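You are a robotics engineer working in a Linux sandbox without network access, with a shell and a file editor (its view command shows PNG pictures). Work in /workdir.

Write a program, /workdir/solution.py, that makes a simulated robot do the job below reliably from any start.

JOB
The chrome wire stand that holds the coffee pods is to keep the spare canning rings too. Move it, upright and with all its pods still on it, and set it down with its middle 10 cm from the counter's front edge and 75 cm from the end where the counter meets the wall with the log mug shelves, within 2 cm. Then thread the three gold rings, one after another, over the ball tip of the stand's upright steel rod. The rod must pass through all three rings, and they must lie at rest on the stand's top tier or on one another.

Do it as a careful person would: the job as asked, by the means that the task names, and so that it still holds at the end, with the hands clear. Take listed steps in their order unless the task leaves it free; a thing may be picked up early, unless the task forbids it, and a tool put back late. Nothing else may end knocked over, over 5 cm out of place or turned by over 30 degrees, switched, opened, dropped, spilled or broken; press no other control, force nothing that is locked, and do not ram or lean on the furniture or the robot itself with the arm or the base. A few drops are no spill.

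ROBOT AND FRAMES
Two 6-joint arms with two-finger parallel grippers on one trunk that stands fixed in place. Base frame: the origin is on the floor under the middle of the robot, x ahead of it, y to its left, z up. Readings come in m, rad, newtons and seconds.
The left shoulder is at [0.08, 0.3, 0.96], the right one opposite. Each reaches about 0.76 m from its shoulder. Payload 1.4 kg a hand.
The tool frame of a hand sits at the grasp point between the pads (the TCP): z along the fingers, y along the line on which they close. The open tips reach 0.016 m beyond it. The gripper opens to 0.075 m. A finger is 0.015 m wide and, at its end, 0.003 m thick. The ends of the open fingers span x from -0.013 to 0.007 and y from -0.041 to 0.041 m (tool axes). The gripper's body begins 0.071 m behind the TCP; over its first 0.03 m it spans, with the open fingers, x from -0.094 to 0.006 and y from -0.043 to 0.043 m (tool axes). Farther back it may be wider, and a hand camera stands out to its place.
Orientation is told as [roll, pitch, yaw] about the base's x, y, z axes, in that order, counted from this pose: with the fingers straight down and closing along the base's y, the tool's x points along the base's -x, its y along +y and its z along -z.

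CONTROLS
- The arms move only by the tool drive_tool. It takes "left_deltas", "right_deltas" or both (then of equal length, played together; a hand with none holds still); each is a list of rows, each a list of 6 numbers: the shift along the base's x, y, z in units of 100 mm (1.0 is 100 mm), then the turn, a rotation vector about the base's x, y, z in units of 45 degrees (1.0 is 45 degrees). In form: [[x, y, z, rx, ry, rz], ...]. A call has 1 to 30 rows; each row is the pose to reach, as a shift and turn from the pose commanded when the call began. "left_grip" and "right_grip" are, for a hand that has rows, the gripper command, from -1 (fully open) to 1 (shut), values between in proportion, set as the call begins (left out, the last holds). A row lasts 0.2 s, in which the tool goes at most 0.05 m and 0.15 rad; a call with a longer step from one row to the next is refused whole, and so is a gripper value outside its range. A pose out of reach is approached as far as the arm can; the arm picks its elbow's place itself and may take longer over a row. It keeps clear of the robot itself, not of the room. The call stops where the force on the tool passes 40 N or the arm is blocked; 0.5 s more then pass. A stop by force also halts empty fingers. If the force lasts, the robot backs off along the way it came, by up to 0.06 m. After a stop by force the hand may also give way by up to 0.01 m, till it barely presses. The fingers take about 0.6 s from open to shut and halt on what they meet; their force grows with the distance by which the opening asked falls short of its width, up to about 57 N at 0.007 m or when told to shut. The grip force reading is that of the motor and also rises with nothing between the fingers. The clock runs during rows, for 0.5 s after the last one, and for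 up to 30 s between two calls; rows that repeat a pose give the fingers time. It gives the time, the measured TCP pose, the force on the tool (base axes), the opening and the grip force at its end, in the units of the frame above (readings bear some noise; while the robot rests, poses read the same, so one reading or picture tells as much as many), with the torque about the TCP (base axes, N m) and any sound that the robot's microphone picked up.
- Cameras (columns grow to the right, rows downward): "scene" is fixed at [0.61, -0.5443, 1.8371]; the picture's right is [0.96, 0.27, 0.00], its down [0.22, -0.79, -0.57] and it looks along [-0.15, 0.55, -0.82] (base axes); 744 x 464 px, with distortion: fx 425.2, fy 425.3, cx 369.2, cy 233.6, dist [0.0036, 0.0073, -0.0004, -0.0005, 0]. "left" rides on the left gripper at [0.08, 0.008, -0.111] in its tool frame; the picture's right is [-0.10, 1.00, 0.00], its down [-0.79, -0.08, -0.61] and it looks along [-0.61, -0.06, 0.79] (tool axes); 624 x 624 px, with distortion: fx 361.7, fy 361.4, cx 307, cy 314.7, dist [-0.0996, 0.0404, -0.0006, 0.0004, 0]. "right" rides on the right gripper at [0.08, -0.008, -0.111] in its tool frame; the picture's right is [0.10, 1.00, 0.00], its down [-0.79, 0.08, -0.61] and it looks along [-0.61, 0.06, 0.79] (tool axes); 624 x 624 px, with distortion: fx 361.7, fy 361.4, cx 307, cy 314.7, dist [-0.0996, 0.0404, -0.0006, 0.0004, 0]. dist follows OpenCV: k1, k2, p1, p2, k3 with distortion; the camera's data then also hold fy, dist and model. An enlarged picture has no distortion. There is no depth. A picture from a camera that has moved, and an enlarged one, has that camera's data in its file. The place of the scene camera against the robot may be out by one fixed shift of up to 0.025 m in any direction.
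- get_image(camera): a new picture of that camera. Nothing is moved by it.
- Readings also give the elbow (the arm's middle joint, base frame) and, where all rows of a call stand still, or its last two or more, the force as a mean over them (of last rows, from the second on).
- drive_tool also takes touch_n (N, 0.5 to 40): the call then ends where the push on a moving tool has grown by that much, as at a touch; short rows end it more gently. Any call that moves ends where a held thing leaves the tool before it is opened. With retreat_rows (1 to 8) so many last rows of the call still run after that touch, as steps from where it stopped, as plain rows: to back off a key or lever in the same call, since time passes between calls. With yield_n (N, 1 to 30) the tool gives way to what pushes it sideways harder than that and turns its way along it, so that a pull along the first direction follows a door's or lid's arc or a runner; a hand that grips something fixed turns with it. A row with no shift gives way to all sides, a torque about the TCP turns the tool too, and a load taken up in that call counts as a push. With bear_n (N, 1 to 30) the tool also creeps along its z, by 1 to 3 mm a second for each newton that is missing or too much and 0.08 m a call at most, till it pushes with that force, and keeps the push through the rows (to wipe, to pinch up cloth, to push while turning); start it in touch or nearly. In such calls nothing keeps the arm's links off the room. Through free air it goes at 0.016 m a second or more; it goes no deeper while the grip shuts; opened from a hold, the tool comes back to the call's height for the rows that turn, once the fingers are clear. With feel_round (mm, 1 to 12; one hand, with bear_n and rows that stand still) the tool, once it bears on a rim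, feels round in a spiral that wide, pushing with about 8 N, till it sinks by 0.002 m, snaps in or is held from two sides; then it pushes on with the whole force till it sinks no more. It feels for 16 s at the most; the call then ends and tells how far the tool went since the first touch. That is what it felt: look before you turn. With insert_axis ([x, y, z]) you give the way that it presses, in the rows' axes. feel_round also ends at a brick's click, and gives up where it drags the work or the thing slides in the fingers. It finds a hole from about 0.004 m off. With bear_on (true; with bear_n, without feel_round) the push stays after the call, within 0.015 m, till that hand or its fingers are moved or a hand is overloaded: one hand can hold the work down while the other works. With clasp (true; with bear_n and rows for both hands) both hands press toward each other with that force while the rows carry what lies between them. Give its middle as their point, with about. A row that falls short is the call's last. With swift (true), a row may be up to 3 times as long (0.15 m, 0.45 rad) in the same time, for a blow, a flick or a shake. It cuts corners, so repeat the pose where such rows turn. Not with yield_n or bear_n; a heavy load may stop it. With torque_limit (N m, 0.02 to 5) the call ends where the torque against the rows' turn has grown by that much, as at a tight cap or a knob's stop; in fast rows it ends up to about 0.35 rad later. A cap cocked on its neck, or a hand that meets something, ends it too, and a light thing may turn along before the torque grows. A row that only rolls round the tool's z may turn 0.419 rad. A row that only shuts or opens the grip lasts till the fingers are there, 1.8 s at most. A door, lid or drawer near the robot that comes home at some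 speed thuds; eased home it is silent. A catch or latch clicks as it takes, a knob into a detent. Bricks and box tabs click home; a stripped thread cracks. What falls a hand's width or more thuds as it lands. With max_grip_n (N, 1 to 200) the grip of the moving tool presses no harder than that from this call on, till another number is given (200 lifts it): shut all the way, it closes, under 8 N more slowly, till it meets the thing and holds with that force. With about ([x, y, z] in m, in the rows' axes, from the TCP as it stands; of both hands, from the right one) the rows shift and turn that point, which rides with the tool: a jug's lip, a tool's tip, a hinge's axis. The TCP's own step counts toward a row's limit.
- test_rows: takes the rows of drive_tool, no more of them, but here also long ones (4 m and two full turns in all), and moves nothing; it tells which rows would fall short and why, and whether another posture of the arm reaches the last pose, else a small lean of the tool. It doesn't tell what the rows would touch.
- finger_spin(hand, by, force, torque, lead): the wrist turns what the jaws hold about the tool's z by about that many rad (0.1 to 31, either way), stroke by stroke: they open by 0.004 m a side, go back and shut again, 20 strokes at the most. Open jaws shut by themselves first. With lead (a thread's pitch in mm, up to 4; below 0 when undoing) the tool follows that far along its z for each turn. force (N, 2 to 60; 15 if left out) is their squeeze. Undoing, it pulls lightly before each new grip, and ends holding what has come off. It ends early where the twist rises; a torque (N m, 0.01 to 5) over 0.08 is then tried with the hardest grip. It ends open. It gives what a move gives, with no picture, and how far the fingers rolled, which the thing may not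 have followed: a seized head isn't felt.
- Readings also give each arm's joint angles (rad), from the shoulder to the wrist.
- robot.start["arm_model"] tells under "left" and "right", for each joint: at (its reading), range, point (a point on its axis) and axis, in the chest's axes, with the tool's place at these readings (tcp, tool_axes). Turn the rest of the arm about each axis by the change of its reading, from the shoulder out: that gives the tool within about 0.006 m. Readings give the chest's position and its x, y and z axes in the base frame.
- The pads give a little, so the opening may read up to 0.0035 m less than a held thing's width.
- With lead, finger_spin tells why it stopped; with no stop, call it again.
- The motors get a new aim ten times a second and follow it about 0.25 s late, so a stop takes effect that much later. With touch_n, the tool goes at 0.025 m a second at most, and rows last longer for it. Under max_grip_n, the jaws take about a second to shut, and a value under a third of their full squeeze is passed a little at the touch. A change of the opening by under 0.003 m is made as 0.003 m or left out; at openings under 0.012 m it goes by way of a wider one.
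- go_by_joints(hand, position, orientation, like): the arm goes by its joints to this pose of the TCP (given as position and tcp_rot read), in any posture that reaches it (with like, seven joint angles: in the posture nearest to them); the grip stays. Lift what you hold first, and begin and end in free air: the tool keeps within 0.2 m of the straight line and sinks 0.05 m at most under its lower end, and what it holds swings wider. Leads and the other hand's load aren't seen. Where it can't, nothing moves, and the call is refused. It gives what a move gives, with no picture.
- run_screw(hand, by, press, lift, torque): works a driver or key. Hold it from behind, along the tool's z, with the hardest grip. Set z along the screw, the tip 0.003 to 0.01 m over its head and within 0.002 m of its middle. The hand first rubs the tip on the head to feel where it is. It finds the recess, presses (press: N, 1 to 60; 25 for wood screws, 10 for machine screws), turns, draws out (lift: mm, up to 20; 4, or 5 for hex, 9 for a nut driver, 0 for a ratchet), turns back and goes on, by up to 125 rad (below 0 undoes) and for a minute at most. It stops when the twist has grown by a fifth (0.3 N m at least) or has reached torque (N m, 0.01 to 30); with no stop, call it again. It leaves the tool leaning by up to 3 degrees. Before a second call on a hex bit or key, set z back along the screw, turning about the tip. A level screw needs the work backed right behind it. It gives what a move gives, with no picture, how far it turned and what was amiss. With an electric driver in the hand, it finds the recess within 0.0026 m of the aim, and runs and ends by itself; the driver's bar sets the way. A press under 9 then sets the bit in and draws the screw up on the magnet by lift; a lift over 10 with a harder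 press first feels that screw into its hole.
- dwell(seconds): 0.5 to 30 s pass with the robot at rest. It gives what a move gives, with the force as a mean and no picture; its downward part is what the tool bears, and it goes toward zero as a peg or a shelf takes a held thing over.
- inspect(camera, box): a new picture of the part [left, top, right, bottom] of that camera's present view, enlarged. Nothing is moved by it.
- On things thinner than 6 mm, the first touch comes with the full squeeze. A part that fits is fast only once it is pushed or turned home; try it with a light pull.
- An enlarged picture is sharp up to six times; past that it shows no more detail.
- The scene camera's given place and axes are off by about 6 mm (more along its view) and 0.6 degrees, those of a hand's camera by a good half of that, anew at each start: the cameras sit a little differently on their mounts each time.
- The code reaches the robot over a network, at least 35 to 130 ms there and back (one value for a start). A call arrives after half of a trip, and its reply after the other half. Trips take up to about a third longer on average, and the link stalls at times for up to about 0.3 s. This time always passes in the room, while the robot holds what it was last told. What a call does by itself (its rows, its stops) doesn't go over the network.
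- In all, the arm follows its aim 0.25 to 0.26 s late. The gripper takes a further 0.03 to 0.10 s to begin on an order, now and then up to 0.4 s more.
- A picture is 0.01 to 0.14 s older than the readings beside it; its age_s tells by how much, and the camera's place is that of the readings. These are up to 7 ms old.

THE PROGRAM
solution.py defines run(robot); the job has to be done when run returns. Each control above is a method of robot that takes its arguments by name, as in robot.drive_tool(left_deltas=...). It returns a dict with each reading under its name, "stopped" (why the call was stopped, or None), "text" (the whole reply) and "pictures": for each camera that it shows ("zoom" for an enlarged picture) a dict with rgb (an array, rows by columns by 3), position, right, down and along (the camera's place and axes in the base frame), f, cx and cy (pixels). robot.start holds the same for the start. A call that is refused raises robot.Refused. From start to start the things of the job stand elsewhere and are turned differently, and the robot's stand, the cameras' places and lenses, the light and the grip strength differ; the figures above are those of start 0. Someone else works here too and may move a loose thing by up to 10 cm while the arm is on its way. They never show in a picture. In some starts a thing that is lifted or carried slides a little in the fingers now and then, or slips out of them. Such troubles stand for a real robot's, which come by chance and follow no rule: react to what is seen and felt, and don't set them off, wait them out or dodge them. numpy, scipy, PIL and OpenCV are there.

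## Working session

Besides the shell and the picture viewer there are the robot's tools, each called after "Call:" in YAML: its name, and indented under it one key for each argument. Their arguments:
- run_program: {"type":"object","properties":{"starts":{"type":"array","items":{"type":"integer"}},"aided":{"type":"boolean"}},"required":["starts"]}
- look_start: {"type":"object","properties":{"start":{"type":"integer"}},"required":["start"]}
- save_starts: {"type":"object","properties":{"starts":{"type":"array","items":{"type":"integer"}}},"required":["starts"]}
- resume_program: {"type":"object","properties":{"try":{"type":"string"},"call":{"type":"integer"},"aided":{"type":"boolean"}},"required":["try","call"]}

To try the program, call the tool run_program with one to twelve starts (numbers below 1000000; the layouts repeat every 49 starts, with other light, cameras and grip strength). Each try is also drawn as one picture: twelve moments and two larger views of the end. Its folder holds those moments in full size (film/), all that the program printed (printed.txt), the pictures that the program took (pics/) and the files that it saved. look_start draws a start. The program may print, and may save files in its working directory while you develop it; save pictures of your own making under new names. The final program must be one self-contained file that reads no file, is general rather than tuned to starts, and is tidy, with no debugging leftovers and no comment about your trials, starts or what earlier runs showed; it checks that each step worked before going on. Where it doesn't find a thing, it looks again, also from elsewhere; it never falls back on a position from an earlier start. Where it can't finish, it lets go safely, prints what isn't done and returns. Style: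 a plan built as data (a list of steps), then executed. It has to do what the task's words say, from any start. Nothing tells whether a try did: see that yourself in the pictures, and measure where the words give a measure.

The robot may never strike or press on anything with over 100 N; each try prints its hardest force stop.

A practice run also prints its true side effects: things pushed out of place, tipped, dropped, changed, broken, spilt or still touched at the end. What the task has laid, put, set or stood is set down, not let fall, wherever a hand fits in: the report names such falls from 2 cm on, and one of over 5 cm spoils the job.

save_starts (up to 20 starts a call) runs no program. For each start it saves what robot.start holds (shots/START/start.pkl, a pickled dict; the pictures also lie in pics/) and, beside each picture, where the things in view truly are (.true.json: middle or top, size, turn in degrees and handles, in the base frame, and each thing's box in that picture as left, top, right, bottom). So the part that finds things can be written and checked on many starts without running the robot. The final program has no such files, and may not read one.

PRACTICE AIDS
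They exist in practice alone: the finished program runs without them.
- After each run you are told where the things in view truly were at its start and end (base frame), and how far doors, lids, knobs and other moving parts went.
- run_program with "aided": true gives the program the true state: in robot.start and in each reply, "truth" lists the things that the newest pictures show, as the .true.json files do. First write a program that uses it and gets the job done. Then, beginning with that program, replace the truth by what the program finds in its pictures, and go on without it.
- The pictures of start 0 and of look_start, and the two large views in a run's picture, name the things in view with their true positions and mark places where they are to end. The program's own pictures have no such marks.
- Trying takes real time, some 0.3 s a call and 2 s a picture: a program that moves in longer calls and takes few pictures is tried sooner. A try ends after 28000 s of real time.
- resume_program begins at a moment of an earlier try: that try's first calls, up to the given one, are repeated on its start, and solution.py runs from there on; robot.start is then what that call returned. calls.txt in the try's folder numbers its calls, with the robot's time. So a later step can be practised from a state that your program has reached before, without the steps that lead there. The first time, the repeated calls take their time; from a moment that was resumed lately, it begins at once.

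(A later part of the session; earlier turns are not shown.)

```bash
        return safest(ways, lambda way: room.risk(arm, [lifted, *way], RING_GAP, ring, held, RING_SPHERES), 0.5)

    def handy_places(self, ring):
        """Free places beside the goal from which the right hand can thread a ring, the nearest first."""
        room = self.room
        places = [room.on_counter(depth, FROM_WALL + aside) + RING_HEIGHT / 2 * UP
                  for aside in (-0.19, -0.23, -0.16, 0.19, 0.24) for depth in (0.08, 0.12, 0.06)]
        return [place for place in places if self.is_free(place, RING_RADIUS + 0.02, ring) and apart(place, ring.place) > 0.03]

    def take_ring(self, ring, grasp):
        """Hover over the ring until it is seen to lie right, pinch its wall and lift it."""
        arm, room = grasp.arm, self.room
        arm.set_gap(RING_GAP)
        arm.go(*way_to_ring(ring, grasp))
        seen = ring
        for _ in range(4):
            seen = self.sight(arm, ring_outline, seen, 0.06, 0.03, RING_MATCH)
            if apart(seen.place, ring.place) > 0.03:
                raise Trouble("the ring has been moved")
            hover = at_wall_of(seen, grasp, 0.025)
            if np.linalg.norm(hover.point - arm.spot().point) < 0.006:
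                break
            arm.go(hover, stride=0.015, within=0.004)
        arm.go(at_wall_of(seen, grasp, 0), stride=0.007, within=0.004)
        held = arm.into_hand(seen)
        arm.set_gap(0)
        if not 0.002 < arm.gap < 0.014:
            arm.set_gap(RING_GAP)
            raise Trouble("the fingers did not close on the ring's wall")
        self.held[arm] = (ring_outline, held._replace(place=held.place * [1, 0, 1] - [0, grasp.side * 0.0335, 0]))
        room.rings = [other for other in room.rings if other is not ring]
        arm.go(moved(arm.spot(), RING_LIFT * UP), stride=0.011)
        return self.see_held_ring(arm)

    def see_held_ring(self, arm):
        """Check that the ring is still in the hand, and tell how it lies there."""
        if arm.gap < 0.002:
            raise Trouble("the ring has slipped out of the fingers")
        guess = arm.out_of_hand(self.held[arm][1])
        view = arm.camera.look(guess.place, 0.07)
        fits = [locate(view, ring_outline, guess.place, np.full(3, spread), lean, guess.axes)
                for spread, lean in ((0.004, 0.06), (0.012, 0.3))]
        seen = fits[1] if fits[1].score > fits[0].score + 0.08 else fits[0]
        if seen.score < HELD_MATCH:
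            raise Trouble("the ring is not to be seen in the hand")
        self.held[arm] = (ring_outline, arm.into_hand(seen))
        return self.held[arm][1]

    def lay_ring(self, arm, held, spot):
        """Lower the held ring until it lies at a spot, and lift the opened fingers off it."""
        pitch = np.degrees(np.arctan2(held.axes[2, 2], -held.axes[0, 2]))
        flat = spot._replace(tilt=np.clip(90 + pitch, 30, 48), leeway=20)
        arm.try_go(moved(flat, 0.012 * UP), moved(flat, -0.002 * UP), rider=held.place, stride=0.005)
        self.held.pop(arm, None)
        arm.set_gap(0.02)
        now = arm.spot()
        arm.go(moved(now, 0.025 * UP), moved(now, 0.04 * UP - 0.05 * heading(now.yaw)), stride=0.009)

    def put_ring_aside(self, arm, held):
        """Lay the held ring on a free place of the counter, or on the stack if it is on the rod."""
        room, now = self.room, arm.spot(held.place)
        if apart(now.point, room.stand.place) < RING_HOLE and now.point[2] < COUNTER_Z + BALL_HEIGHT:
            return self.lay_ring(arm, held, now._replace(point=self.next_seat()))
        places = [at_height(now.point, COUNTER_Z + RING_HEIGHT / 2), *self.handy_places(upright(now.point))]
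        ways = [[Spot(at_height(place, z), RING_TILT, arm.bearing(place)) for z in (now.point[2], place[2] + 0.02)]
                for place in places if room.measures(place)[0] > 0.05 and self.is_free(place, RING_RADIUS)]
        way = safest(ways, lambda way: room.risk(arm, [now, *way], 0.02, None, held, RING_SPHERES), 1.0)[0] or ways[-1]
        arm.go(*way, rider=held.place, stride=0.02)
        self.lay_ring(arm, held, moved(way[-1], -0.02 * UP))

    def shift_ring(self, ring):
        """Lay a ring where the right hand can thread it from."""
        room = self.room
        others, room.rings = room.rings, [other for other in room.rings if other is not ring]
        places = self.handy_places(ring)
        grasps = [grasp for arm in self.arms for grasp in self.ring_grasps(arm, ring)]
        best, _ = safest(places, lambda place: self.plan_threading(upright(place))[1], 0.6)
        room.rings = others
        for place in places if best is None else [best, *places]:
            def risk(grasp):
                value = self.pick_risk(ring, grasp)
                if value < np.inf:
                    value += self.way_with_ring(ring, grasp, in_hand_at(at_wall_of(ring, grasp, 0), ring), place)[1]
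                return value

            grasp, _ = safest(grasps, risk, 0.55)
            if grasp:
                break
        else:
            raise Trouble("neither hand has a clear way to a ring")
        arm = grasp.arm
        way, _ = self.way_with_ring(ring, grasp, in_hand_at(at_wall_of(ring, grasp, 0), ring), place)
        held = self.take_ring(ring, grasp)
        arm.go(*way[:-1], rider=held.place, stride=0.02)
        self.lay_ring(arm, self.see_held_ring(arm), way[-1])
        room.rings.append(upright(place))
        self.withdraw(arm)

    # Threading.

    def next_seat(self):
        """Where the next ring's middle is to come to rest: on the tier, or squarely on the last ring."""
        room = self.room
        if not room.stack:
            return room.stand.place + (TIER_HEIGHT + RING_HEIGHT / 2) * UP
        last = room.stack[-1]
        share = min(1.0, 0.008 / (apart(last, ZERO) + 1e-9))
        return room.stand.place + last * [share, share, 1] + RING_HEIGHT * UP

    def look_at_stack(self):
        """Let the right hand see the stand, and note a ring that has come to lie round its rod."""
        arm, room = self.right, self.room
        bearing = arm.bearing(room.stand.place)
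        lookout = Spot(room.stand.place - 0.14 * heading(bearing) + 0.25 * UP, 42, bearing)
        arm.set_gap(FULL_GAP)
        arm.go(*([arm.ready] if self.hands_clear() else []), lookout)
        room.stand = self.sight(arm, stand_outline, room.stand, 0.12, 0.04, STAND_MATCH)
        view = arm.camera.look(self.next_seat(), 0.085)
        seen = locate(view, ring_outline, self.next_seat() - 0.005 * UP, np.array([0.025, 0.025, 0.012]), 0.15)
        place = seen.place - room.stand.place
        higher = seen.place[2] > self.next_seat()[2] - RING_HEIGHT / 2
        if seen.score > RING_MATCH and higher and apart(place, ZERO) < RING_HOLE and is_golden(view, seen):
            room.stack.append(place)

    def thread(self, ring, grasp):
        arm, room = grasp.arm, self.room
        way, _ = self.way_to_rod(ring, grasp, in_hand_at(at_wall_of(ring, grasp, 0), ring))
        held = self.take_ring(ring, grasp)
        arm.go(way[0], rider=held.place, stride=0.02)
        held = self.see_held_ring(arm)
        arm.go(*way[1:], rider=held.place, stride=0.025)
        above = way[-1]
        for _ in range(3):
            held = self.see_held_ring(arm)
            room.stand = self.sight(arm, stand_outline, room.stand, 0.2, 0.02, STAND_MATCH, lean=0)
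            above = above._replace(point=room.stand.place + OVER_BALL * UP)
            if apart(arm.spot(held.place).point, above.point) < 0.006:
                break
            arm.go(above, rider=held.place, stride=0.012, within=0.003)
        else:
            raise Trouble("the ring will not stay over the ball")
        through = above._replace(point=at_height(above.point, self.next_seat()[2] + 0.02))
        arm.go(above, through, rider=held.place, stride=0.012)
        held = self.see_held_ring(arm)
        room.stand = self.sight(arm, stand_outline, room.stand, 0.2, 0.015, STAND_MATCH, lean=0.03)
        if np.linalg.norm(arm.spot(held.place).point - at_height(room.stand.place, through.point[2])) > 0.02:
            raise Trouble("the ring has not gone down over the rod")
        self.lay_ring(arm, held, through._replace(point=self.next_seat()))
        self.look_at_stack()
        self.withdraw(arm)

    def thread_next_ring(self):
        room = self.room
        self.survey()
        if len(room.rings) + len(room.stack) < RING_COUNT:
            count = len(room.stack)
            self.look_at_stack()
            self.withdraw(self.right)
            if len(room.stack) > count:
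                return
        if not room.rings:
            raise Trouble("no loose ring is to be seen")
        rings = sorted(room.rings, key=lambda ring: apart(ring.place, room.stand.place))
        for ring in rings:
            grasp, risk = self.plan_threading(ring)
            if risk < 1.2:
                return self.thread(ring, grasp)
        self.shift_ring(rings[0])


# ---------------------------------------------------------------------------- plan

Step = namedtuple("Step", "what action check tries")

PLAN = [
    Step("draw the hands back", Job.draw_back, Job.hands_clear, 2),
    Step("level the scene camera", Job.level_scene_camera, lambda job: job.levelled, 2),
    Step("find where the counter's front edge meets the wall", Job.find_corner, lambda job: job.room.corner is not None, 2),
    Step("line the scene camera up with the arms", Job.line_up, lambda job: job.lined_up, 3),
    Step("set the stand down at its new place", Job.move_stand, Job.stand_in_place, 8),
    *(Step(f"thread ring {number}", Job.thread_next_ring, lambda job, number=number: len(job.room.stack) >= number, 8)
      for number in range(1, RING_COUNT + 1)),
    Step("leave the stand at its new place", Job.move_stand, Job.stand_in_place, 0),
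    Step("leave the hands clear", Job.let_go, Job.hands_clear, 2),
]


def carry_out(job, step, refused):
    """Repeat a step until its check holds. False if it does not."""
    for tries_left in range(step.tries, -1, -1):
        try:
            if step.check(job):
                return True
            if tries_left:
                step.action(job)
        except (Trouble, refused) as trouble:
            print(f"{step.what}: {trouble}")
            try:
                job.let_go()
            except (Trouble, refused) as further:
                print(f"letting go: {further}")
    return False


def run(robot):
    job = Job(robot)
    for number, step in enumerate(PLAN):
        if not carry_out(job, step, robot.Refused):
            print("Not done:", "; ".join(later.what for later in PLAN[number:-1]))
            return
    print("Done: the stand is at its new place with the three rings on its rod.")
E
python3 - <<'E'
s=open('b_vision.py').read()
a=s.index('def find_wall'); b=s.index('class Camera')
s=s[:a]+'''def find_wall(view, near, along):
    """Where the front edge meets the wall, told by both edges of the wooden trim, and how clearly (0 if not)."""
    places, inward = near + np.arange(-0.2, 0.2, 0.001)[:, None] * along, np.cross(UP, along)
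    lower, upper = (step_scores(view, (-2, 1, 1), level, places + z * UP, places + z * UP + 0.26 * inward, along)
                    for z, level in zip(TRIM_HEIGHTS, (-0.42, -0.9)))
    scores = (lower + 0.1) * (upper + 0.1)
    best, rival = peaks(places, scores, 0.02, 2)
    return places[best] - TRIM_DEPTH * along, scores[best] * (scores[best] > max(0.06, 1.4 * scores[rival]))


'''+s[b:]
s=s.replace('''def peaks(''','''def is_golden(view, ring):
    """Whether the near wall of a ring's outline has the colour of gold."""
    wall = circle(RING_RADIUS, -0.002)
    points = wall[facing(wall, (view.eye - ring.place) @ ring.axes), :3] @ ring.axes.T + ring.place
    return bool(np.mean(sample(view.gold, view.project(points)[None]) > 0.13) > 0.6)


def peaks(''',1)
open('b_vision.py','w').write(s)
E
cat > dbg.py <<'E'


class Spy:
    def __init__(s, robot):
        s.r = robot; s.start = robot.start; s.Refused = robot.Refused; s.log = []; s.n = 0; s.out = open('trace.txt', 'w')
        s.state = {k: v for k, v in robot.start.items() if k not in ('pictures', 'truth', 'text')}
        s.truth = robot.start.get('truth'); s.known = {}
        s.log.append(dict(cam='start', state=dict(s.state), truth=s.truth, pics={c: {k: v for k, v in p.items() if k != 'rgb'} for c, p in robot.start['pictures'].items()}))
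        s.state.pop('arm_model')
    def say(s, *a): print(*a, file=s.out, flush=True)
    def where(s):
        import sys
        f = sys._getframe(); n = []
        while f:
            if isinstance(f.f_locals.get('self'), Job) and f.f_code.co_name[0] != '<': n.append(f.f_code.co_name)
            f = f.f_back
        return n
    def __getattr__(s, name):
        def call(**kw):
            r = getattr(s.r, name)(**kw); s.n += 1; w = s.where() or ['']
            s.state.update({k: v for k, v in r.items() if k not in ('pictures', 'truth', 'text')})
            if r.get('pictures'):
                s.truth = r.get('truth')
                p = dict(list(r['pictures'].values())[0]); p['rgb'] = cv2.imencode('.webp', p['rgb'][:, :, ::-1], [cv2.IMWRITE_WEBP_QUALITY, 95])[1]
                s.log.append(dict(cam=kw['camera'], box=kw.get('box'), tag='<'.join(w[:2]), pic=p, truth=s.truth, state=dict(s.state), call=s.n, extra={'marks': [], 'fits': []}))
                tr = [(o['name'][:5], o['centre'], o['tilt']) for o in s.truth or [] if o['name'] in ('pod stand', 'canning ring')]
                new = [t for t in tr if str(t) not in s.known]
                s.known.update({str(t): 1 for t in tr})
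                s.say(f"[{s.n}] PIC {len(s.log)-1} {kw['camera']} {s.log[-1]['tag']}", new or '')
            elif name == 'drive_tool':
                h = 'left' if 'left_deltas' in kw else 'right'
                extra = [l for l in r['text'].split('\n') if not l.startswith(('left_', 'right_', 'chest', 'time', 'left joints', 'right joints'))]
                a = Rotation.from_euler('xyz', r[h + '_tcp_rot']).as_matrix() @ FINGERS_DOWN
                s.say(f"[{s.n}] t={r['time_s']} {w[0]} {h[0]} n={len(kw[h+'_deltas'])} {(np.array(r[h+'_position'])*1000).round().astype(int)} t{np.degrees(np.arctan2(-a[2,0],-a[2,2])):.0f} y{np.degrees(np.arctan2(-a[0,1],a[1,1])):.0f} g{r[h+'_finger_gap']*1000:.1f} F{np.round(r[h+'_contact_force']).astype(int)}", ('STOP ' + r['stopped']) if r['stopped'] else '', extra or '')
            return r
        return call


_locate = locate
def locate(view, outline, guess, spread, lean=0.0, axes=LEVEL, slack=0.03):
    s = _locate(view, outline, guess, spread, lean, axes, slack); e = SPY.log[-1]
    e['extra']['marks'].append((view.project(placed(outline, view, s.place, s.axes)[0]).astype(np.float32), (255, 255, 0) if not e['extra']['marks'] else (255, 0, 255)))
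    e['extra']['fits'].append((outline.__name__, guess, spread, lean, axes, tuple(s))); e['extra']['pose'] = (view.eye, view.axes)
    name = {'stand_outline': 'pod stand', 'ring_outline': 'canning ring', 'canister_outline': 'creamer canister'}[outline.__name__]
    c = s.place + (0 if name == 'canning ring' else 0.125 * s.axes[:, 2])
    T = [np.array(o['centre']) for o in SPY.truth or [] if o['name'] == name]
    err = ((c - min(T, key=lambda q: np.linalg.norm(q - c))) * 1000).round().astype(int) if T else ''
    SPY.say(f"     {outline.__name__[:5]} {s.score:.2f} {(s.place*1000).round().astype(int)} d{((s.place-guess)*1000).round().astype(int)} lean{np.degrees(s.axes[:2,2]).round(1)} err{err}")
    return s


_find_wall = find_wall
def find_wall(view, near, along):
    r = _find_wall(view, near, along); SPY.say('     WALL', (r[0] * 1000).round(), along.round(3), round(r[1], 2)); SPY.log[-1]['extra']['pose'] = (view.eye, view.axes)
    SPY.log[-1]['extra']['marks'].append((view.project(np.vstack([line(r[0] + TRIM_DEPTH * along + z * UP, r[0] + TRIM_DEPTH * along + z * UP + .26 * np.cross(UP, along), 30) for z in TRIM_HEIGHTS] + [line(r[0], r[0] + .4 * along, 40)])[:, :3]), (255, 255, 0)))
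    return r


_count_pods = count_pods
def count_pods(view, stand):
    n = _count_pods(view, stand); SPY.say('     PODS', n); return n


_run = run
def run(robot):
    import pickle, builtins, time
    global SPY, print
    SPY = Spy(robot); t0 = time.process_time()
    def print(*a, **k):
        builtins.print(*a, **k)
        if 'file' not in k: SPY.say('!!!', *a)
    np.set_printoptions(precision=4, suppress=True, linewidth=200)
    try: _run(SPY)
    finally:
        SPY.say('END calls', SPY.n, 'pics', len(SPY.log), 'cpu', round(time.process_time() - t0))
        pickle.dump(SPY.log, open('log.pkl', 'wb'))
E
cat > build.sh <<'E'
cd /workdir/dev/src; cat a_head.py b_vision.py c_arm.py d_room.py e_job.py > ../final.py; cat ../final.py dbg.py > ../../solution.py; python3 -c "import ast;ast.parse(open('/workdir/solution.py').read())"
E
sh build.sh; wc -l ../final.py
```

```text
1303 ../final.py
```

```bash
cd /workdir; ls dev dev/src runs | head -100; wc -l dev/src/*.py; cat dev/build.sh
```

```text
dev:
cal.pkl
camerr.py
common.py
crops.py
final.py
fr.py
hand.py
lib0.py
m.png
m0.png
m1.png
m2.py
mont.py
reach.py
shape0.py
src
t1.py
t10.py
t2.py
t3.py
t4.py
t5.py
t6.py
t7.py
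t8.py
t9.py
tab.py
tri.py
vt.py

dev/src:
a_head.py
b_vision.py
build.sh
c_arm.py
d_room.py
dbg.py
e_job.py
x_aided.py

runs:
003_start0
004_start0
005_start0
005_start1
005_start19
005_start5
006_start0
006_start5
007_start0
008_start1
008_start2
008_start3
   65 dev/src/a_head.py
  303 dev/src/b_vision.py
  213 dev/src/c_arm.py
   90 dev/src/d_room.py
   76 dev/src/dbg.py
  632 dev/src/e_job.py
   86 dev/src/x_aided.py
 1465 totalcat: dev/build.sh: No such file or directory
```

```bash
cd /workdir; cat dev/src/a_head.py dev/src/b_vision.py
```

```text
"""Move the pod stand to its new place, then thread the three canning rings over its rod.

The scene camera finds the counter's corner and the things on it. Every grasp and every
threading is then aimed with the hand's own camera, by fitting the thing's known outline.
Lengths are in metres; the hand's tilt (from straight down) and yaw are in degrees.
"""
import itertools
from collections import namedtuple

import cv2
import numpy as np
from scipy.spatial.transform import Rotation

# The job.
FROM_EDGE, FROM_WALL = 0.10, 0.75
RING_COUNT = 3

# Sizes of the things and of the fixed furniture.
COUNTER_Z = 0.91
COUNTER_SPAN = ((0.40, 0.90), (-0.70, 0.70))   # the x and y within which things are sought
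SLAB_THICKNESS, SLAB_CHAMFER, HANDLES_PROUD = 0.035, 0.0075, 0.015
TRIM_DEPTH, TRIM_HEIGHTS = 0.02, (0.005, 0.06)
POD_COUNT, POD_RIM, POD_TOP = 4, 0.0215, 0.052
BASE_RADIUS, BASE_HEIGHT = 0.0742, 0.0075
HOOP_RADIUS, HOOP_HEIGHTS, WIRE_RADIUS = 0.0699, (0.0904, 0.1654), 0.0018
TIER_HEIGHT = HOOP_HEIGHTS[1] + WIRE_RADIUS
ROD_RADIUS, BALL_RADIUS, BALL_HEIGHT = 0.0033, 0.0108, 0.2393
RING_RADIUS, RING_HOLE, RING_HEIGHT = 0.0368, 0.0292, 0.015
RING_WALL, RING_CHAMFER = 0.0024, 0.0014
CANISTER_RADIUS, CANISTER_HEIGHT, LABEL_HEIGHTS = 0.043, 0.25, (0.03, 0.17)

UP = np.array([0.0, 0.0, 1.0])
ZERO = np.zeros(3)
LEVEL = np.eye(3)


class Trouble(Exception):
    """A step cannot go on."""


def unit(vectors):
    return vectors / (np.linalg.norm(vectors, axis=-1, keepdims=True) + 1e-12)


def turn(rotvec):
    return Rotation.from_rotvec(rotvec).as_matrix()


def rotvec_of(matrix):
    return Rotation.from_matrix(matrix).as_rotvec()


def heading(yaw):
    return np.array([np.cos(np.radians(yaw)), np.sin(np.radians(yaw)), 0.0])


def at_height(point, z):
    return np.array([point[0], point[1], z])


def apart(a, b):
    """Distance as seen from above."""
    return float(np.hypot(a[0] - b[0], a[1] - b[1]))


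# ---------------------------------------------------------------------------- pictures

EDGE_NOISE = 100.0

# A thing's foot (or a ring's middle), its axes, and how well its outline matched (0 to 1).
Sighting = namedtuple("Sighting", "place axes score")


def camera_axes(picture):
    return Rotation.from_matrix(np.transpose([picture["right"], picture["down"], picture["along"]])).as_matrix()


def sample(image, pixels):
    """The image's values at rows and columns of pixels; zero outside it."""
    return cv2.remap(image, np.ascontiguousarray(pixels, np.float32), None, cv2.INTER_LINEAR)


class View:
    """An undistorted picture with its camera, its edges and its golden parts."""

    def __init__(self, picture, eye, axes):
        self.eye, self.axes = eye, axes
        self.f, self.centre = picture["f"], np.array([picture["cx"], picture["cy"]])
        self.size = np.array(picture["rgb"].shape[1::-1])
        self.rgb = cv2.GaussianBlur(picture["rgb"].astype(np.float32), (0, 0), 0.8)
        dx, dy = (cv2.Sobel(self.rgb, -1, *way, scale=1 / 8) for way in ((1, 0), (0, 1)))
        xx, xy, yy = (dx * dx).sum(2), (dx * dy).sum(2), (dy * dy).sum(2)
        self.edges = np.dstack([xx - yy, 2 * xy]) / (xx + yy + EDGE_NOISE)[..., None]
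        red, green, blue = cv2.split(self.rgb)
        self.gold = (np.minimum(red, green) - blue) / (red + green + blue + 20)

    def project(self, points):
        local = (points - self.eye) @ self.axes
        return self.centre + self.f * local[..., :2] / np.maximum(local[..., 2:], 0.01)

    def shows(self, pixels):
        return np.all((pixels > 1) & (pixels < self.size - 2), axis=-1)

    def pixels_per_metre(self, point):
        return self.f / np.linalg.norm(point - self.eye)

    def trace(self, points, tangents):
        """The pixels of an outline, and the directions across it."""
        pixels = self.project(points)
        way = unit(self.project(points + 1e-4 * tangents) - pixels)
        return pixels, np.stack([-way[..., 1], way[..., 0]], -1)

    def support(self, pixels, across, blur=0):
        """How well the picture's edges agree with an outline, point by point (-1 to 1)."""
        field = sample(cv2.GaussianBlur(self.edges, (0, 0), blur) if blur else self.edges, pixels)
        x, y = across[..., 0], across[..., 1]
        return field[..., 0] * (x * x - y * y) + field[..., 1] * 2 * x * y


# An outline is a function of the eye's place in the thing's frame. It gives rows of
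# points on the visible contours, each followed by the contour's direction.

def circle(radius, z, count=72):
    angles = np.linspace(0, 2 * np.pi, count, endpoint=False)
    cos, sin = np.cos(angles), np.sin(angles)
    return np.c_[radius * cos, radius * sin, np.full(count, z), -sin, cos, np.zeros(count)]


def line(start, end, count):
    return np.c_[np.linspace(start, end, count), np.tile(unit(np.subtract(end, start)), (count, 1))]


def tube(core, radius, eye):
    sideways = np.c_[radius * unit(np.cross(core[:, :3] - eye, core[:, 3:])), np.zeros((len(core), 3))]
    return np.vstack([core + sideways, core - sideways])


def facing(rim, eye):
    return (rim[:, :2] * (eye[:2] - rim[:, :2])).sum(1) > 0


def sight_radius(rim, eye, z):
    """How far from the axis the lines of sight to a rim's points pass the height z."""
    share = (z - eye[2]) / (rim[:, 2:3] - eye[2])
    return np.linalg.norm(eye[:2] + share * (rim[:, :2] - eye[:2]), axis=1)


def stand_outline(eye):
    to_ball = unit(BALL_HEIGHT * UP - eye)
    sideways = unit(np.cross(to_ball, UP))
    disc = np.array([sideways, np.cross(to_ball, sideways), to_ball])
    ball = (circle(BALL_RADIUS, 0, 32).reshape(-1, 2, 3) @ disc).reshape(-1, 6) + np.r_[BALL_HEIGHT * UP, ZERO]
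    rod = tube(line(HOOP_HEIGHTS[0] * UP, (BALL_HEIGHT - BALL_RADIUS) * UP, 36), ROD_RADIUS, eye)
    hoops = [tube(circle(HOOP_RADIUS, z), WIRE_RADIUS, eye) for z in HOOP_HEIGHTS]
    base = np.vstack([circle(BASE_RADIUS, 0), circle(BASE_RADIUS, BASE_HEIGHT)])
    return np.vstack([ball, rod, *hoops, base[facing(base, eye)]])


def ring_outline(eye):
    if eye[2] < 0:
        return ring_outline(eye * [1, 1, -1]) * [1, 1, -1, 1, 1, -1]
    half = RING_HEIGHT / 2
    wall = np.vstack([circle(RING_RADIUS, -half), circle(RING_RADIUS, half - RING_CHAMFER)])
    top = circle(RING_RADIUS - RING_CHAMFER / 2, half - RING_CHAMFER / 3)
    foot = circle(RING_RADIUS - RING_WALL, -half)
    sides = tube(line(-0.7 * half * UP, 0.5 * half * UP, 10), RING_RADIUS, eye)
    return np.vstack([wall[facing(wall, eye)], top[~facing(top, eye)], sides, circle(RING_HOLE, half),
                      foot[sight_radius(foot, eye, half) < RING_HOLE]])


def canister_outline(eye):
    rims = np.vstack([circle(CANISTER_RADIUS, z) for z in (0, *LABEL_HEIGHTS)])
    sides = tube(line(ZERO, LABEL_HEIGHTS[1] * UP, 50), CANISTER_RADIUS, eye)
    return np.vstack([rims[facing(rims, eye)], sides])


def placed(outline, view, place, axes):
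    rows = outline((view.eye - place) @ axes)
    return rows[:, :3] @ axes.T + place, rows[:, 3:] @ axes.T


def match(view, outline, place, axes=LEVEL):
    """The share of an outline that the picture bears out."""
    pixels, across = view.trace(*placed(outline, view, place, axes))
    shown = view.shows(pixels)
    return float(view.support(pixels[None], across[None])[0][shown].sum() / max(shown.sum(), 0.4 * len(shown)))


def fit(view, outline, place, axes, slack, lean, reach):
    """Pull an outline onto the edges within reach, shifting it by about slack and leaning it by about lean."""
    freedom = np.r_[slack * np.ones(3), lean, lean]
    moved = np.zeros(5)
    for width in np.geomspace(max(reach * view.pixels_per_metre(place), 1.5), 1.0, 8).repeat(3):
        points, tangents = placed(outline, view, place, axes)
        pixels, across = view.trace(points, tangents)
        offsets = np.arange(-round(3 * width), round(3 * width) + 1.0)
        strength = view.support(pixels[:, None] + offsets[:, None] * across[:, None], across[:, None])
        pull = np.maximum(strength, 0) ** 2 * np.exp(-0.5 * (offsets / width) ** 2)
        total = pull.sum(1) + 1e-9
        weight = total / (total + 1.0) / (2 * width) ** 2
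        ways = [*LEVEL, *(np.cross(axis, points - place) for axis in LEVEL[:2])]
        slopes = np.stack([((view.project(points + 1e-5 * way) - pixels) * across).sum(1) for way in ways], 1)
        slopes *= freedom / 1e-5
        step = np.linalg.solve(slopes.T * weight @ slopes + np.eye(5),
                               1.5 * slopes.T @ (weight * (pull @ offsets) / total) - moved)
        moved += step
        place, axes = place + (step * freedom)[:3], turn(np.r_[(step * freedom)[3:], 0]) @ axes
    return Sighting(place, axes, match(view, outline, place, axes))


def turned_to(eye, places, rows):
    """Rows made for an eye along +x, for a round thing at each place: turned so as to face the eye."""
    ahead = unit((eye - places) * [1, 1, 0])
    frames = np.stack([ahead, np.cross(UP, ahead), np.broadcast_to(UP, ahead.shape)], 1)
    return rows @ frames


def edge_evidence(view, outline, places, leans, blur):
    """How well the blurred edges agree with the outline at each of many poses."""
    away = view.eye - places.mean(0)
    rows = outline(np.array([np.hypot(away[0], away[1]), 0, away[2]]))[::3]
    points, tangents = (turned_to(view.eye, places, part) @ leans for part in (rows[:, :3], rows[:, 3:]))
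    return view.support(*view.trace(points + places[:, None], tangents), blur).mean(1)


def ring_evidence(view, places):
    """How much of the way round each place is golden against its surroundings and its middle (up to 1)."""
    body, outside = circle(0.034, 0.003, 24)[:, :3], circle(0.05, 0, 24)[:, :3]
    outside[:, 2] = -outside[:, 0] * RING_HEIGHT / 0.1
    body, outside, middle = (sample(view.gold, view.project(turned_to(view.eye, places, part) + places[:, None]))
                             for part in (body, outside, np.zeros((1, 3))))
    contrast = [np.clip((body - other) / 0.07, -1, 1).mean(1) for other in (outside, middle)]
    return 0.7 * contrast[0] + 0.3 * contrast[1]


def is_golden(view, ring):
    """Whether the near wall of a ring's outline has the colour of gold."""
    wall = circle(RING_RADIUS, -0.002)
    points = wall[facing(wall, (view.eye - ring.place) @ ring.axes), :3] @ ring.axes.T + ring.place
    return bool(np.mean(sample(view.gold, view.project(points)[None]) > 0.13) > 0.6)


def peaks(places, scores, spacing, count):
    """Indices of the best scores whose places lie apart."""
    found, scores = [], scores.copy()
    while len(found) < count and scores.max() > -np.inf:
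        found.append(int(scores.argmax()))
        scores[np.linalg.norm(places - places[found[-1]], axis=1) < spacing] = -np.inf
    return found


def locate(view, outline, guess, spread, lean=0.0, axes=LEVEL, slack=0.03):
    """The best fit of an outline within spread (along x, y, z) of a guess."""
    draws = np.random.default_rng(0).uniform(-1, 1, (6000, 5))
    places = guess + spread * draws[:, :3]
    leans = turn(np.c_[lean * draws[:, 3:], np.zeros(len(draws))]) @ axes
    reach = max(0.002, 0.04 * np.max(spread))
    scores = edge_evidence(view, outline, places, leans.transpose(0, 2, 1), reach * view.pixels_per_metre(guess))
    fits = [fit(view, outline, places[i], leans[i], slack, lean, 1.3 * reach) for i in peaks(places, scores, 3 * reach, 8)]
    return max(fits, key=lambda sighting: sighting.score)


def grid(step, z):
    """Places all over the counter."""
    xs, ys = (np.arange(low, high, step) for low, high in COUNTER_SPAN)
    return np.stack(np.meshgrid(xs, ys, [z]), -1).reshape(-1, 3)


def ring_candidates(view):
    """Places on the counter where the picture may show a ring."""
    places = grid(0.005, COUNTER_Z + RING_HEIGHT / 2)
    scores = ring_evidence(view, places)
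    return [places[i] for i in peaks(places, scores, 0.05, 6) if scores[i] > 0.55]


def count_pods(view, stand):
    """How many green-rimmed lids show on the stand's base."""
    red, green, blue = cv2.split(view.rgb)
    greenish = (green - np.maximum(red, blue) > 0.02 * (red + green + blue + 20)).astype(np.float32)
    lids = np.vstack([circle(radius, POD_TOP, 120)[:, :3] for radius in np.arange(0.03, 0.062, 0.002)])
    rims = (lids[:, None] + circle(POD_RIM, 0, 36)[:, :3]) @ stand.axes.T + stand.place
    scores = sample(greenish, view.project(rims)).mean(1)
    return sum(scores[i] > 0.3 for i in peaks(lids, scores, 2 * POD_RIM, 6))


def step_scores(view, mix, level, starts, ends, inward):
    """How clearly a shade drops past a level across each of many lines (up to 1), going against inward.

    mix weighs the logarithms of red, green and blue into the shade; the level counts from the counter's.
    """
    shade = np.log(view.rgb + 10) @ np.float32(mix)
    patch = view.project(grid(0.02, COUNTER_Z))
    shade -= np.median(sample(shade, patch[view.shows(patch)][None])) + level
    points = np.linspace(starts, ends, 100, axis=1)
    pixels, across = view.trace(points, unit(ends - starts)[:, None])
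    across *= np.sign(((view.project(points + 0.001 * inward) - pixels) * across).sum(2, keepdims=True))
    steps = 0
    for far in (1, 2, 3):
        inside, outside = sample(shade, pixels + far * across), sample(shade, pixels - far * across)
        steps += np.tanh((inside - outside) / 0.3) * np.clip(1 + np.minimum(inside, -outside) / 0.2, 0, 1) / 3
    steps *= np.clip(2 * view.support(pixels, across), 0, 1)
    shown = view.shows(pixels + 3 * across) & view.shows(pixels - 3 * across)
    return (steps * shown).sum(1) / np.maximum(shown.sum(1), 40)


def find_front_edge(view):
    """Two points of the slab's front edge, the one nearer the wall last, or None."""
    x, slant = (part.ravel() for part in np.meshgrid(np.arange(0.33, 0.62, 0.001), np.arange(-0.04, 0.041, 0.002)))
    z = COUNTER_Z - np.where(view.eye[0] > x, SLAB_CHAMFER, SLAB_THICKNESS)
    starts, ends = np.c_[x - slant, np.full_like(x, -0.45), z], np.c_[x + slant, np.full_like(x, 0.45), z]
    scores = step_scores(view, (0, 0, 1), -0.3, starts, ends, LEVEL[0])
    best = scores.argmax()
    return (at_height(starts[best], COUNTER_Z), at_height(ends[best], COUNTER_Z)) if scores[best] > 0.3 else None


def find_wall(view, near, along):
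    """Where the front edge meets the wall, told by both edges of the wooden trim, and how clearly (0 if not)."""
    places, inward = near + np.arange(-0.2, 0.2, 0.001)[:, None] * along, np.cross(UP, along)
    lower, upper = (step_scores(view, (-2, 1, 1), level, places + z * UP, places + z * UP + 0.26 * inward, along)
                    for z, level in zip(TRIM_HEIGHTS, (-0.42, -0.9)))
    scores = (lower + 0.1) * (upper + 0.1)
    best, rival = peaks(places, scores, 0.02, 2)
    return places[best] - TRIM_DEPTH * along, scores[best] * (scores[best] > max(0.06, 1.4 * scores[rival]))


class Camera:
    """Takes enlarged pictures. A hand camera's eye and axes are kept in the tool frame."""

    def __init__(self, robot, name, arm=None):
        self.robot, self.name, self.arm = robot, name, arm
        picture = robot.start["pictures"][name]
        self.f, self.centre = picture["f"], np.array([picture["cx"], picture["cy"]])
        self.size = np.array(picture["rgb"].shape[1::-1])
        self.eye, self.axes = np.array(picture["position"]), camera_axes(picture)
        if arm:
            self.eye, self.axes = arm.axes.T @ (self.eye - arm.tcp), arm.axes.T @ self.axes

    def pose(self):
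        if self.arm is None:
            return self.eye, self.axes
        return self.arm.spot(self.eye).point, self.arm.true_axes @ self.axes

    def look(self, point=None, radius=0.0):
        """A picture of all within radius of a point, or of the whole view."""
        box = np.r_[0, 0, self.size]
        if point is not None:
            eye, axes = self.pose()
            local = (point - eye) @ axes
            scale = self.f / max(local[2], 0.05)
            half = np.clip(scale * radius, self.size.min() / 12, self.size.min() / 2)
            middle = np.clip(self.centre + scale * local[:2], half, self.size - half)
            box = np.r_[middle - half, middle + half]
        reply = self.robot.inspect(camera=self.name, box=[int(value) for value in box])
        if self.arm:
            self.arm.read(reply)
        return View(reply["pictures"]["zoom"], *self.pose())

    def level(self, sightings, heights):
        """Put the camera's pose right, given upright things and the heights of their places."""
        rows, misses = [np.diag([1 / 0.012, 1 / 0.012, 1 / 0.02])], [ZERO]
        for (place, axes, _), height in zip(sightings, heights):
            x, y, _ = place - self.eye
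            rows.append([[y / 0.003, -x / 0.003, 1 / 0.003], [0, 1 / 0.008, 0], [1 / 0.008, 0, 0]])
            misses.append([(height - place[2]) / 0.003, -axes[0, 2] / 0.008, axes[1, 2] / 0.008])
        about_x, about_y, rise = np.linalg.lstsq(np.vstack(rows), np.concatenate(misses), rcond=None)[0]
        self.eye, self.axes = self.eye + rise * UP, turn([about_x, about_y, 0]) @ self.axes
```

```bash
cd /workdir; cat dev/src/c_arm.py dev/src/d_room.py
```

```text
# ---------------------------------------------------------------------------- arms

FINGERS_DOWN = np.diag([-1.0, 1.0, -1.0])
FULL_GAP = 0.075
JOINT_LAG = np.array([4, 10, 9, 9, 6, 5]) * 1e-3       # rad by which friction holds a joint back
JOINT_STIFFNESS = np.array([80, 80, 80, 10, 10, 10])   # N m / rad
ELBOW, ELBOW_STRAIGHT = 2, 0.24

# Spheres (x, y, z, radius) in the tool frame that cover the hand, its camera and one finger.
HAND_SPHERES = np.array(
    [[x, y, -0.086, 0.028] for x in (-0.018, -0.07) for y in (-0.026, 0.026)]
    + [[-0.044, 0, -0.125, 0.034], [-0.044, 0, -0.166, 0.036], [-0.095, 0, -0.166, 0.044],
       [-0.044, 0, -0.205, 0.036], [0.08, 0, -0.113, 0.014], [0.035, 0, -0.117, 0.01]])
FINGER_SPHERES = np.array([[-0.003, 0.001, 0.006, 0.009], [-0.009, 0.004, -0.02, 0.014],
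                           [-0.008, 0.011, -0.056, 0.018], [-0.044, 0.011, -0.052, 0.018],
                           [-0.08, 0.011, -0.06, 0.018]])
NO_SPHERES = np.zeros((0, 4))

# Where a point that rides with the hand is to be, how the hand is to lean there,
# and how much further it may tilt up in order to reach.
Spot = namedtuple("Spot", "point tilt yaw leeway", defaults=[50])


def hand_axes(tilt, yaw):
    return Rotation.from_euler("xyz", [0, -tilt, yaw], degrees=True).as_matrix() @ FINGERS_DOWN


def moved(spot, shift):
    return spot._replace(point=spot.point + shift)


class Arm:
    """Kinematics of one arm, and moves that allow for its friction and sag.

    The readings come from the motors; skew and drop tell how the hand truly lies against them.
    """

    def __init__(self, robot, side):
        self.robot, self.side = robot, side
        model = robot.start["arm_model"][side]
        chest = np.array(robot.start["chest position"])
        joints = [i for i, (low, high) in enumerate(model["range"]) if high > low]
        self.model_q = np.array(model["at"])[joints]
        self.limits = np.array(model["range"])[joints].T
        self.limits[0, ELBOW] = ELBOW_STRAIGHT + 0.1
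        self.pivots = np.array(model["point"])[joints] + chest
        self.hinges = unit(np.array(model["axis"])[joints])
        self.model_tcp = np.array(model["tcp"]) + chest
        self.model_axes = Rotation.from_matrix(np.transpose(model["tool_axes"])).as_matrix()
        self.base = self.pivots[0]
        self.home = Spot(at_height(self.base + [0.2, 0, 0], 0.93), 15, 0)
        self.ready = Spot(at_height(self.base + [0.24, 0, 0], 1.02), 25, 0)
        self.q = self.model_q
        self.read(robot.start)
        self.aim = (self.tcp, self.axes)
        self.load, self.skew, self.drop = 0.0, LEVEL, 0.0
        self.camera = Camera(robot, side, self)

    def read(self, reply):
        self.tcp = np.array(reply[self.side + "_position"])
        roll_pitch_yaw = reply[self.side + "_tcp_rot"]
        self.axes = Rotation.from_euler("xyz", roll_pitch_yaw).as_matrix() @ FINGERS_DOWN
        self.gap = reply[self.side + "_finger_gap"]
        self.q, _ = self.solve(self.tcp, self.axes, self.q)

    @property
    def true_axes(self):
        return self.axes @ self.skew

    def spot(self, rider=ZERO):
        """Where the hand is now; rider is the point meant, in the tool frame."""
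        axes = self.true_axes
        tilt, yaw = np.degrees(np.arctan2([-axes[2, 0], -axes[0, 1]], [-axes[2, 2], axes[1, 1]]))
        return Spot(self.tcp - self.drop * UP + axes @ rider, tilt, yaw)

    def into_hand(self, thing):
        """A sighting in the tool frame."""
        return thing._replace(place=(thing.place - self.spot().point) @ self.true_axes,
                              axes=self.true_axes.T @ thing.axes)

    def out_of_hand(self, thing):
        return thing._replace(place=self.spot(thing.place).point, axes=self.true_axes @ thing.axes)

    def align(self, seen_up, true_up):
        """Put the skew right, given that a direction which seemed to be seen_up is true_up."""
        self.skew = self.axes.T @ turn(np.cross(seen_up, true_up)) @ self.true_axes

    def bearing(self, point):
        return float(np.degrees(np.arctan2(point[1] - self.base[1], point[0] - self.base[0])))

    def forward(self, q):
        """TCP, tool axes, joint places and Jacobian at the joint angles q."""
        rotation, shift, places, hinges = LEVEL, ZERO, [], []
        steps = turn(self.hinges * (q - self.model_q)[:, None])
        for pivot, hinge, step in zip(self.pivots, self.hinges, steps):
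            places.append(rotation @ pivot + shift)
            hinges.append(rotation @ hinge)
            rotation = rotation @ step
            shift = places[-1] - rotation @ pivot
        tcp = rotation @ self.model_tcp + shift
        jacobian = np.hstack([np.cross(hinges, tcp - places), hinges]).T
        return tcp, rotation @ self.model_axes, np.array(places), jacobian

    def solve(self, tcp, axes, q):
        """Joint angles near q for a pose, and whether the arm reaches it with some room to spare."""
        for _ in range(12):
            now, now_axes, _, jacobian = self.forward(q)
            miss = np.r_[tcp - now, rotvec_of(axes @ now_axes.T)]
            if np.abs(miss).max() < 1e-4:
                return q, bool(np.all(q > self.limits[0] + 0.05) and np.all(q < self.limits[1] - 0.05))
            step = np.linalg.solve(jacobian.T @ jacobian + 1e-7 * np.eye(6), jacobian.T @ miss)
            q = q + step / max(1.0, np.abs(step).max() / 0.5)
            q[ELBOW] = max(q[ELBOW], ELBOW_STRAIGHT + 0.03)
        return q, False

    def reach(self, spot, rider, q):
        """Joint angles for a spot, tilting the hand up as far as needed, or None."""
        for tilt in np.arange(spot.tilt, min(spot.tilt + spot.leeway, 105) + 0.1, 2.0):
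            axes = hand_axes(tilt, spot.yaw)
            found, reached = self.solve(spot.point + self.drop * UP - axes @ rider, axes @ self.skew.T, q)
            if reached:
                return found
        return None

    def route(self, spots, rider=ZERO, stride=0.03):
        """Joint angles along straight lines from the first spot through the others, or None."""
        path, q = [], self.q
        for a, b in zip(spots, spots[1:]):
            swing = np.hypot(b.tilt - a.tilt, b.yaw - a.yaw)
            count = int(max(np.linalg.norm(b.point - a.point) / stride, swing / (180 * stride))) + 1
            for share in np.arange(1, count + 1) / count:
                q = self.reach(Spot(*(u + share * (v - u) for u, v in zip(a, b))), rider, q)
                if q is None:
                    return None
                path.append(q)
        return path

    def spheres(self, path, gap, cargo):
        """For each pose of a path, spheres (x, y, z, radius) that cover the forearm, the hand and its cargo."""
        finger = FINGER_SPHERES + [0, gap / 2, 0, 0]
        hand = np.vstack([HAND_SPHERES, finger, finger * [1, -1, 1, 1], cargo])
        cover = []
        for q in path:
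            tcp, axes, places, _ = self.forward(q)
            forearm = np.c_[np.linspace(places[2], places[3], 6), np.full(6, 0.045)]
            cover.append(np.vstack([forearm, np.c_[tcp + hand[:, :3] @ (axes @ self.skew).T, hand[:, 3]]]))
        return np.array(cover) - [0, 0, self.drop, 0]

    def give(self, q):
        """How far each joint gives way to each newton that hangs from the hand."""
        return self.forward(q)[3][2] / JOINT_STIFFNESS

    def weigh(self, target, rider):
        """The load that would explain by how much the hand hangs under or over a target."""
        sag_per_newton = self.give(self.q) @ self.forward(self.q)[3][2]
        return self.load + 0.7 * (target.point - self.spot(rider).point)[2] / sag_per_newton

    def play(self, aims, **options):
        """Command a list of poses. False if the robot stopped on the way."""
        for first in range(0, len(aims), 30):
            part = aims[first:first + 30]
            rows = [np.r_[(tcp - self.aim[0]) / 0.1, rotvec_of(axes @ self.aim[1].T) / (np.pi / 4)]
                    for tcp, axes in part]
            reply = self.robot.drive_tool(**{self.side + "_deltas": np.array(rows).tolist()}, **options)
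            self.read(reply)
            self.aim = part[-1]
            if reply["stopped"] or "out of reach" in reply["text"]:
                self.aim = (self.tcp, self.axes)
                return False
        return True

    def follow(self, path, load=None, extra=0.0):
        """Drive along a path of joint angles while the load changes over to the one given."""
        load = self.load if load is None else load
        aims, before, way = [self.aim], self.q, 0.0
        for q, weight in zip(path, np.linspace(self.load, load, len(path) + 1)[1:]):
            way = np.clip(way + (q - before) / 0.003, -1, 1)
            tcp, axes = self.forward(q + JOINT_LAG * way + weight * self.give(q) + extra)[:2]
            last_tcp, last_axes = aims[-1]
            shift, swing = tcp - last_tcp, rotvec_of(axes @ last_axes.T)
            count = int(max(np.linalg.norm(shift) / 0.045, np.linalg.norm(swing) / 0.135)) + 1
            aims += [(last_tcp + share * shift, turn(share * swing) @ last_axes)
                     for share in np.arange(1, count + 1) / count]
            before = q
        self.load = load
        return self.play(aims[1:])

    def try_go(self, *spots, rider=ZERO, stride=0.03, within=None, load=None):
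        """Move through the spots; with within, correct until that near the last one. False if stopped."""
        path = self.route([self.spot(rider), *spots], rider, stride)
        if path is None:
            raise Trouble(f"the {self.side} hand cannot reach {np.round(spots[-1].point, 2)}")
        if not self.follow(path, load):
            return False
        extra, last_miss = 0.0, 0.0
        for _ in range(2 if within else 0):
            if np.linalg.norm(self.spot(rider).point - spots[-1].point) < within:
                break
            miss = np.clip(path[-1] - self.q, -0.03, 0.03)
            extra = np.where(miss * last_miss < 0, 0.0, extra + 0.4 * miss)
            last_miss = miss
            if not self.follow(path[-1:], extra=extra):
                return False
        return True

    def go(self, *spots, **options):
        if not self.try_go(*spots, **options):
            raise Trouble(f"the {self.side} arm was stopped on its way")

    def set_gap(self, gap):
        self.play([self.aim] * 3, **{self.side + "_grip": 1 - 2 * gap / FULL_GAP})


# ---------------------------------------------------------------------------- room

# Boxes of fixed furniture: from and to which depth behind the counter's front edge,
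# distance from the wall and height over the counter.
FIXTURES = np.array([
    [[-0.2, -1, -1], [1, 0.02, 2]],           # wall and trim
    [[-1, -1, -1], [-0.05, 0.08, 2]],         # curtain
    [[0, -1, 0.36], [1, 0.14, 2]],            # mug shelves
    [[-0.02, 0.09, 0.33], [0.04, 0.15, 2]],   # their post
    [[0.31, 0.18, 0], [1, 0.42, 0.4]],        # coffee machine
])
MARGIN, LEAST_MARGIN = 0.025, 0.004


def outside(excess):
    """Signed distance from a box or can, given by how much a point exceeds each of its extents."""
    return np.linalg.norm(np.maximum(excess, 0), axis=-1) + np.minimum(excess.max(-1), 0)


def ring_of_spheres(radius, z, size):
    return np.c_[circle(radius, z, 16)[:, :3], np.full(16, size)]


def as_cargo(spheres, held):
    """Spheres that cover a thing, in the tool frame of the hand that holds it."""
    return np.c_[held.place + spheres[:, :3] @ held.axes.T, spheres[:, 3]]


RING_SPHERES = ring_of_spheres(RING_RADIUS - 0.007, 0, 0.008)
STAND_SPHERES = np.vstack([ring_of_spheres(BASE_RADIUS - 0.004, z, 0.005) for z in (0.005, *HOOP_HEIGHTS)])


class Room:
    """What has been seen of the counter and the things on it."""

    def __init__(self):
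        self.corner, self.axes, self.corner_score = None, LEVEL, 0.0
        self.stand, self.canister, self.rings = None, None, []
        self.stack = []   # the middles of the threaded rings, from the stand's foot

    def on_counter(self, depth, from_wall):
        return self.corner + self.axes @ [depth, from_wall, 0]

    def measures(self, points):
        """Depth behind the front edge, distance from the wall and height over the counter."""
        return (points - self.corner) @ self.axes

    @property
    def goal(self):
        """Midway between the places that the slab's face and the drawer handles give as the front edge."""
        return self.on_counter(FROM_EDGE - HANDLES_PROUD / 2, FROM_WALL)

    def clearance(self, spheres, without=None):
        """For each pose, how far its spheres keep from everything but the thing named."""
        points = spheres[..., :3]
        local = self.measures(points)
        gaps = [outside(np.maximum(low - local, local - high)) for low, high in FIXTURES]
        cans = [(self.stand, BASE_RADIUS, TIER_HEIGHT), (self.stand, BALL_RADIUS, BALL_HEIGHT + BALL_RADIUS),
                (self.canister, CANISTER_RADIUS, CANISTER_HEIGHT),
                *((ring, RING_RADIUS, RING_HEIGHT / 2) for ring in self.rings)]
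        for thing, radius, height in cans:
            if thing is not None and thing is not without:
                away = points - thing.place
                gaps.append(outside(np.stack([np.hypot(away[..., 0], away[..., 1]) - radius, away[..., 2] - height], -1)))
        return (np.min(gaps, axis=0) - spheres[..., 3]).min(-1)

    def risk(self, arm, spots, gap, without=None, held=None, cover=NO_SPHERES):
        """0 for a way with room to spare, more for a tight one, infinite if it is blocked or out of reach."""
        path = arm.route(spots, held.place if held else ZERO)
        if path is None:
            return np.inf
        room = self.clearance(arm.spheres(path, gap, as_cargo(cover, held) if held else cover), without)
        if room.min() < min(LEAST_MARGIN, room[0] - 0.003):
            return np.inf
        tight = np.maximum(1 - room / MARGIN, 0) ** 2
        return float(tight.max() + tight.mean())


def safest(options, risk, good_enough=0.05):
    """The option of least risk, the earlier ones being preferred, and its risk; None if all are barred."""
    best, least = None, np.inf
    for number, option in enumerate(options):
        if least < good_enough + 0.01 * number:
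            break
        value = risk(option) + 0.01 * number
        if value < least:
            best, least = option, value
    return best, least
```

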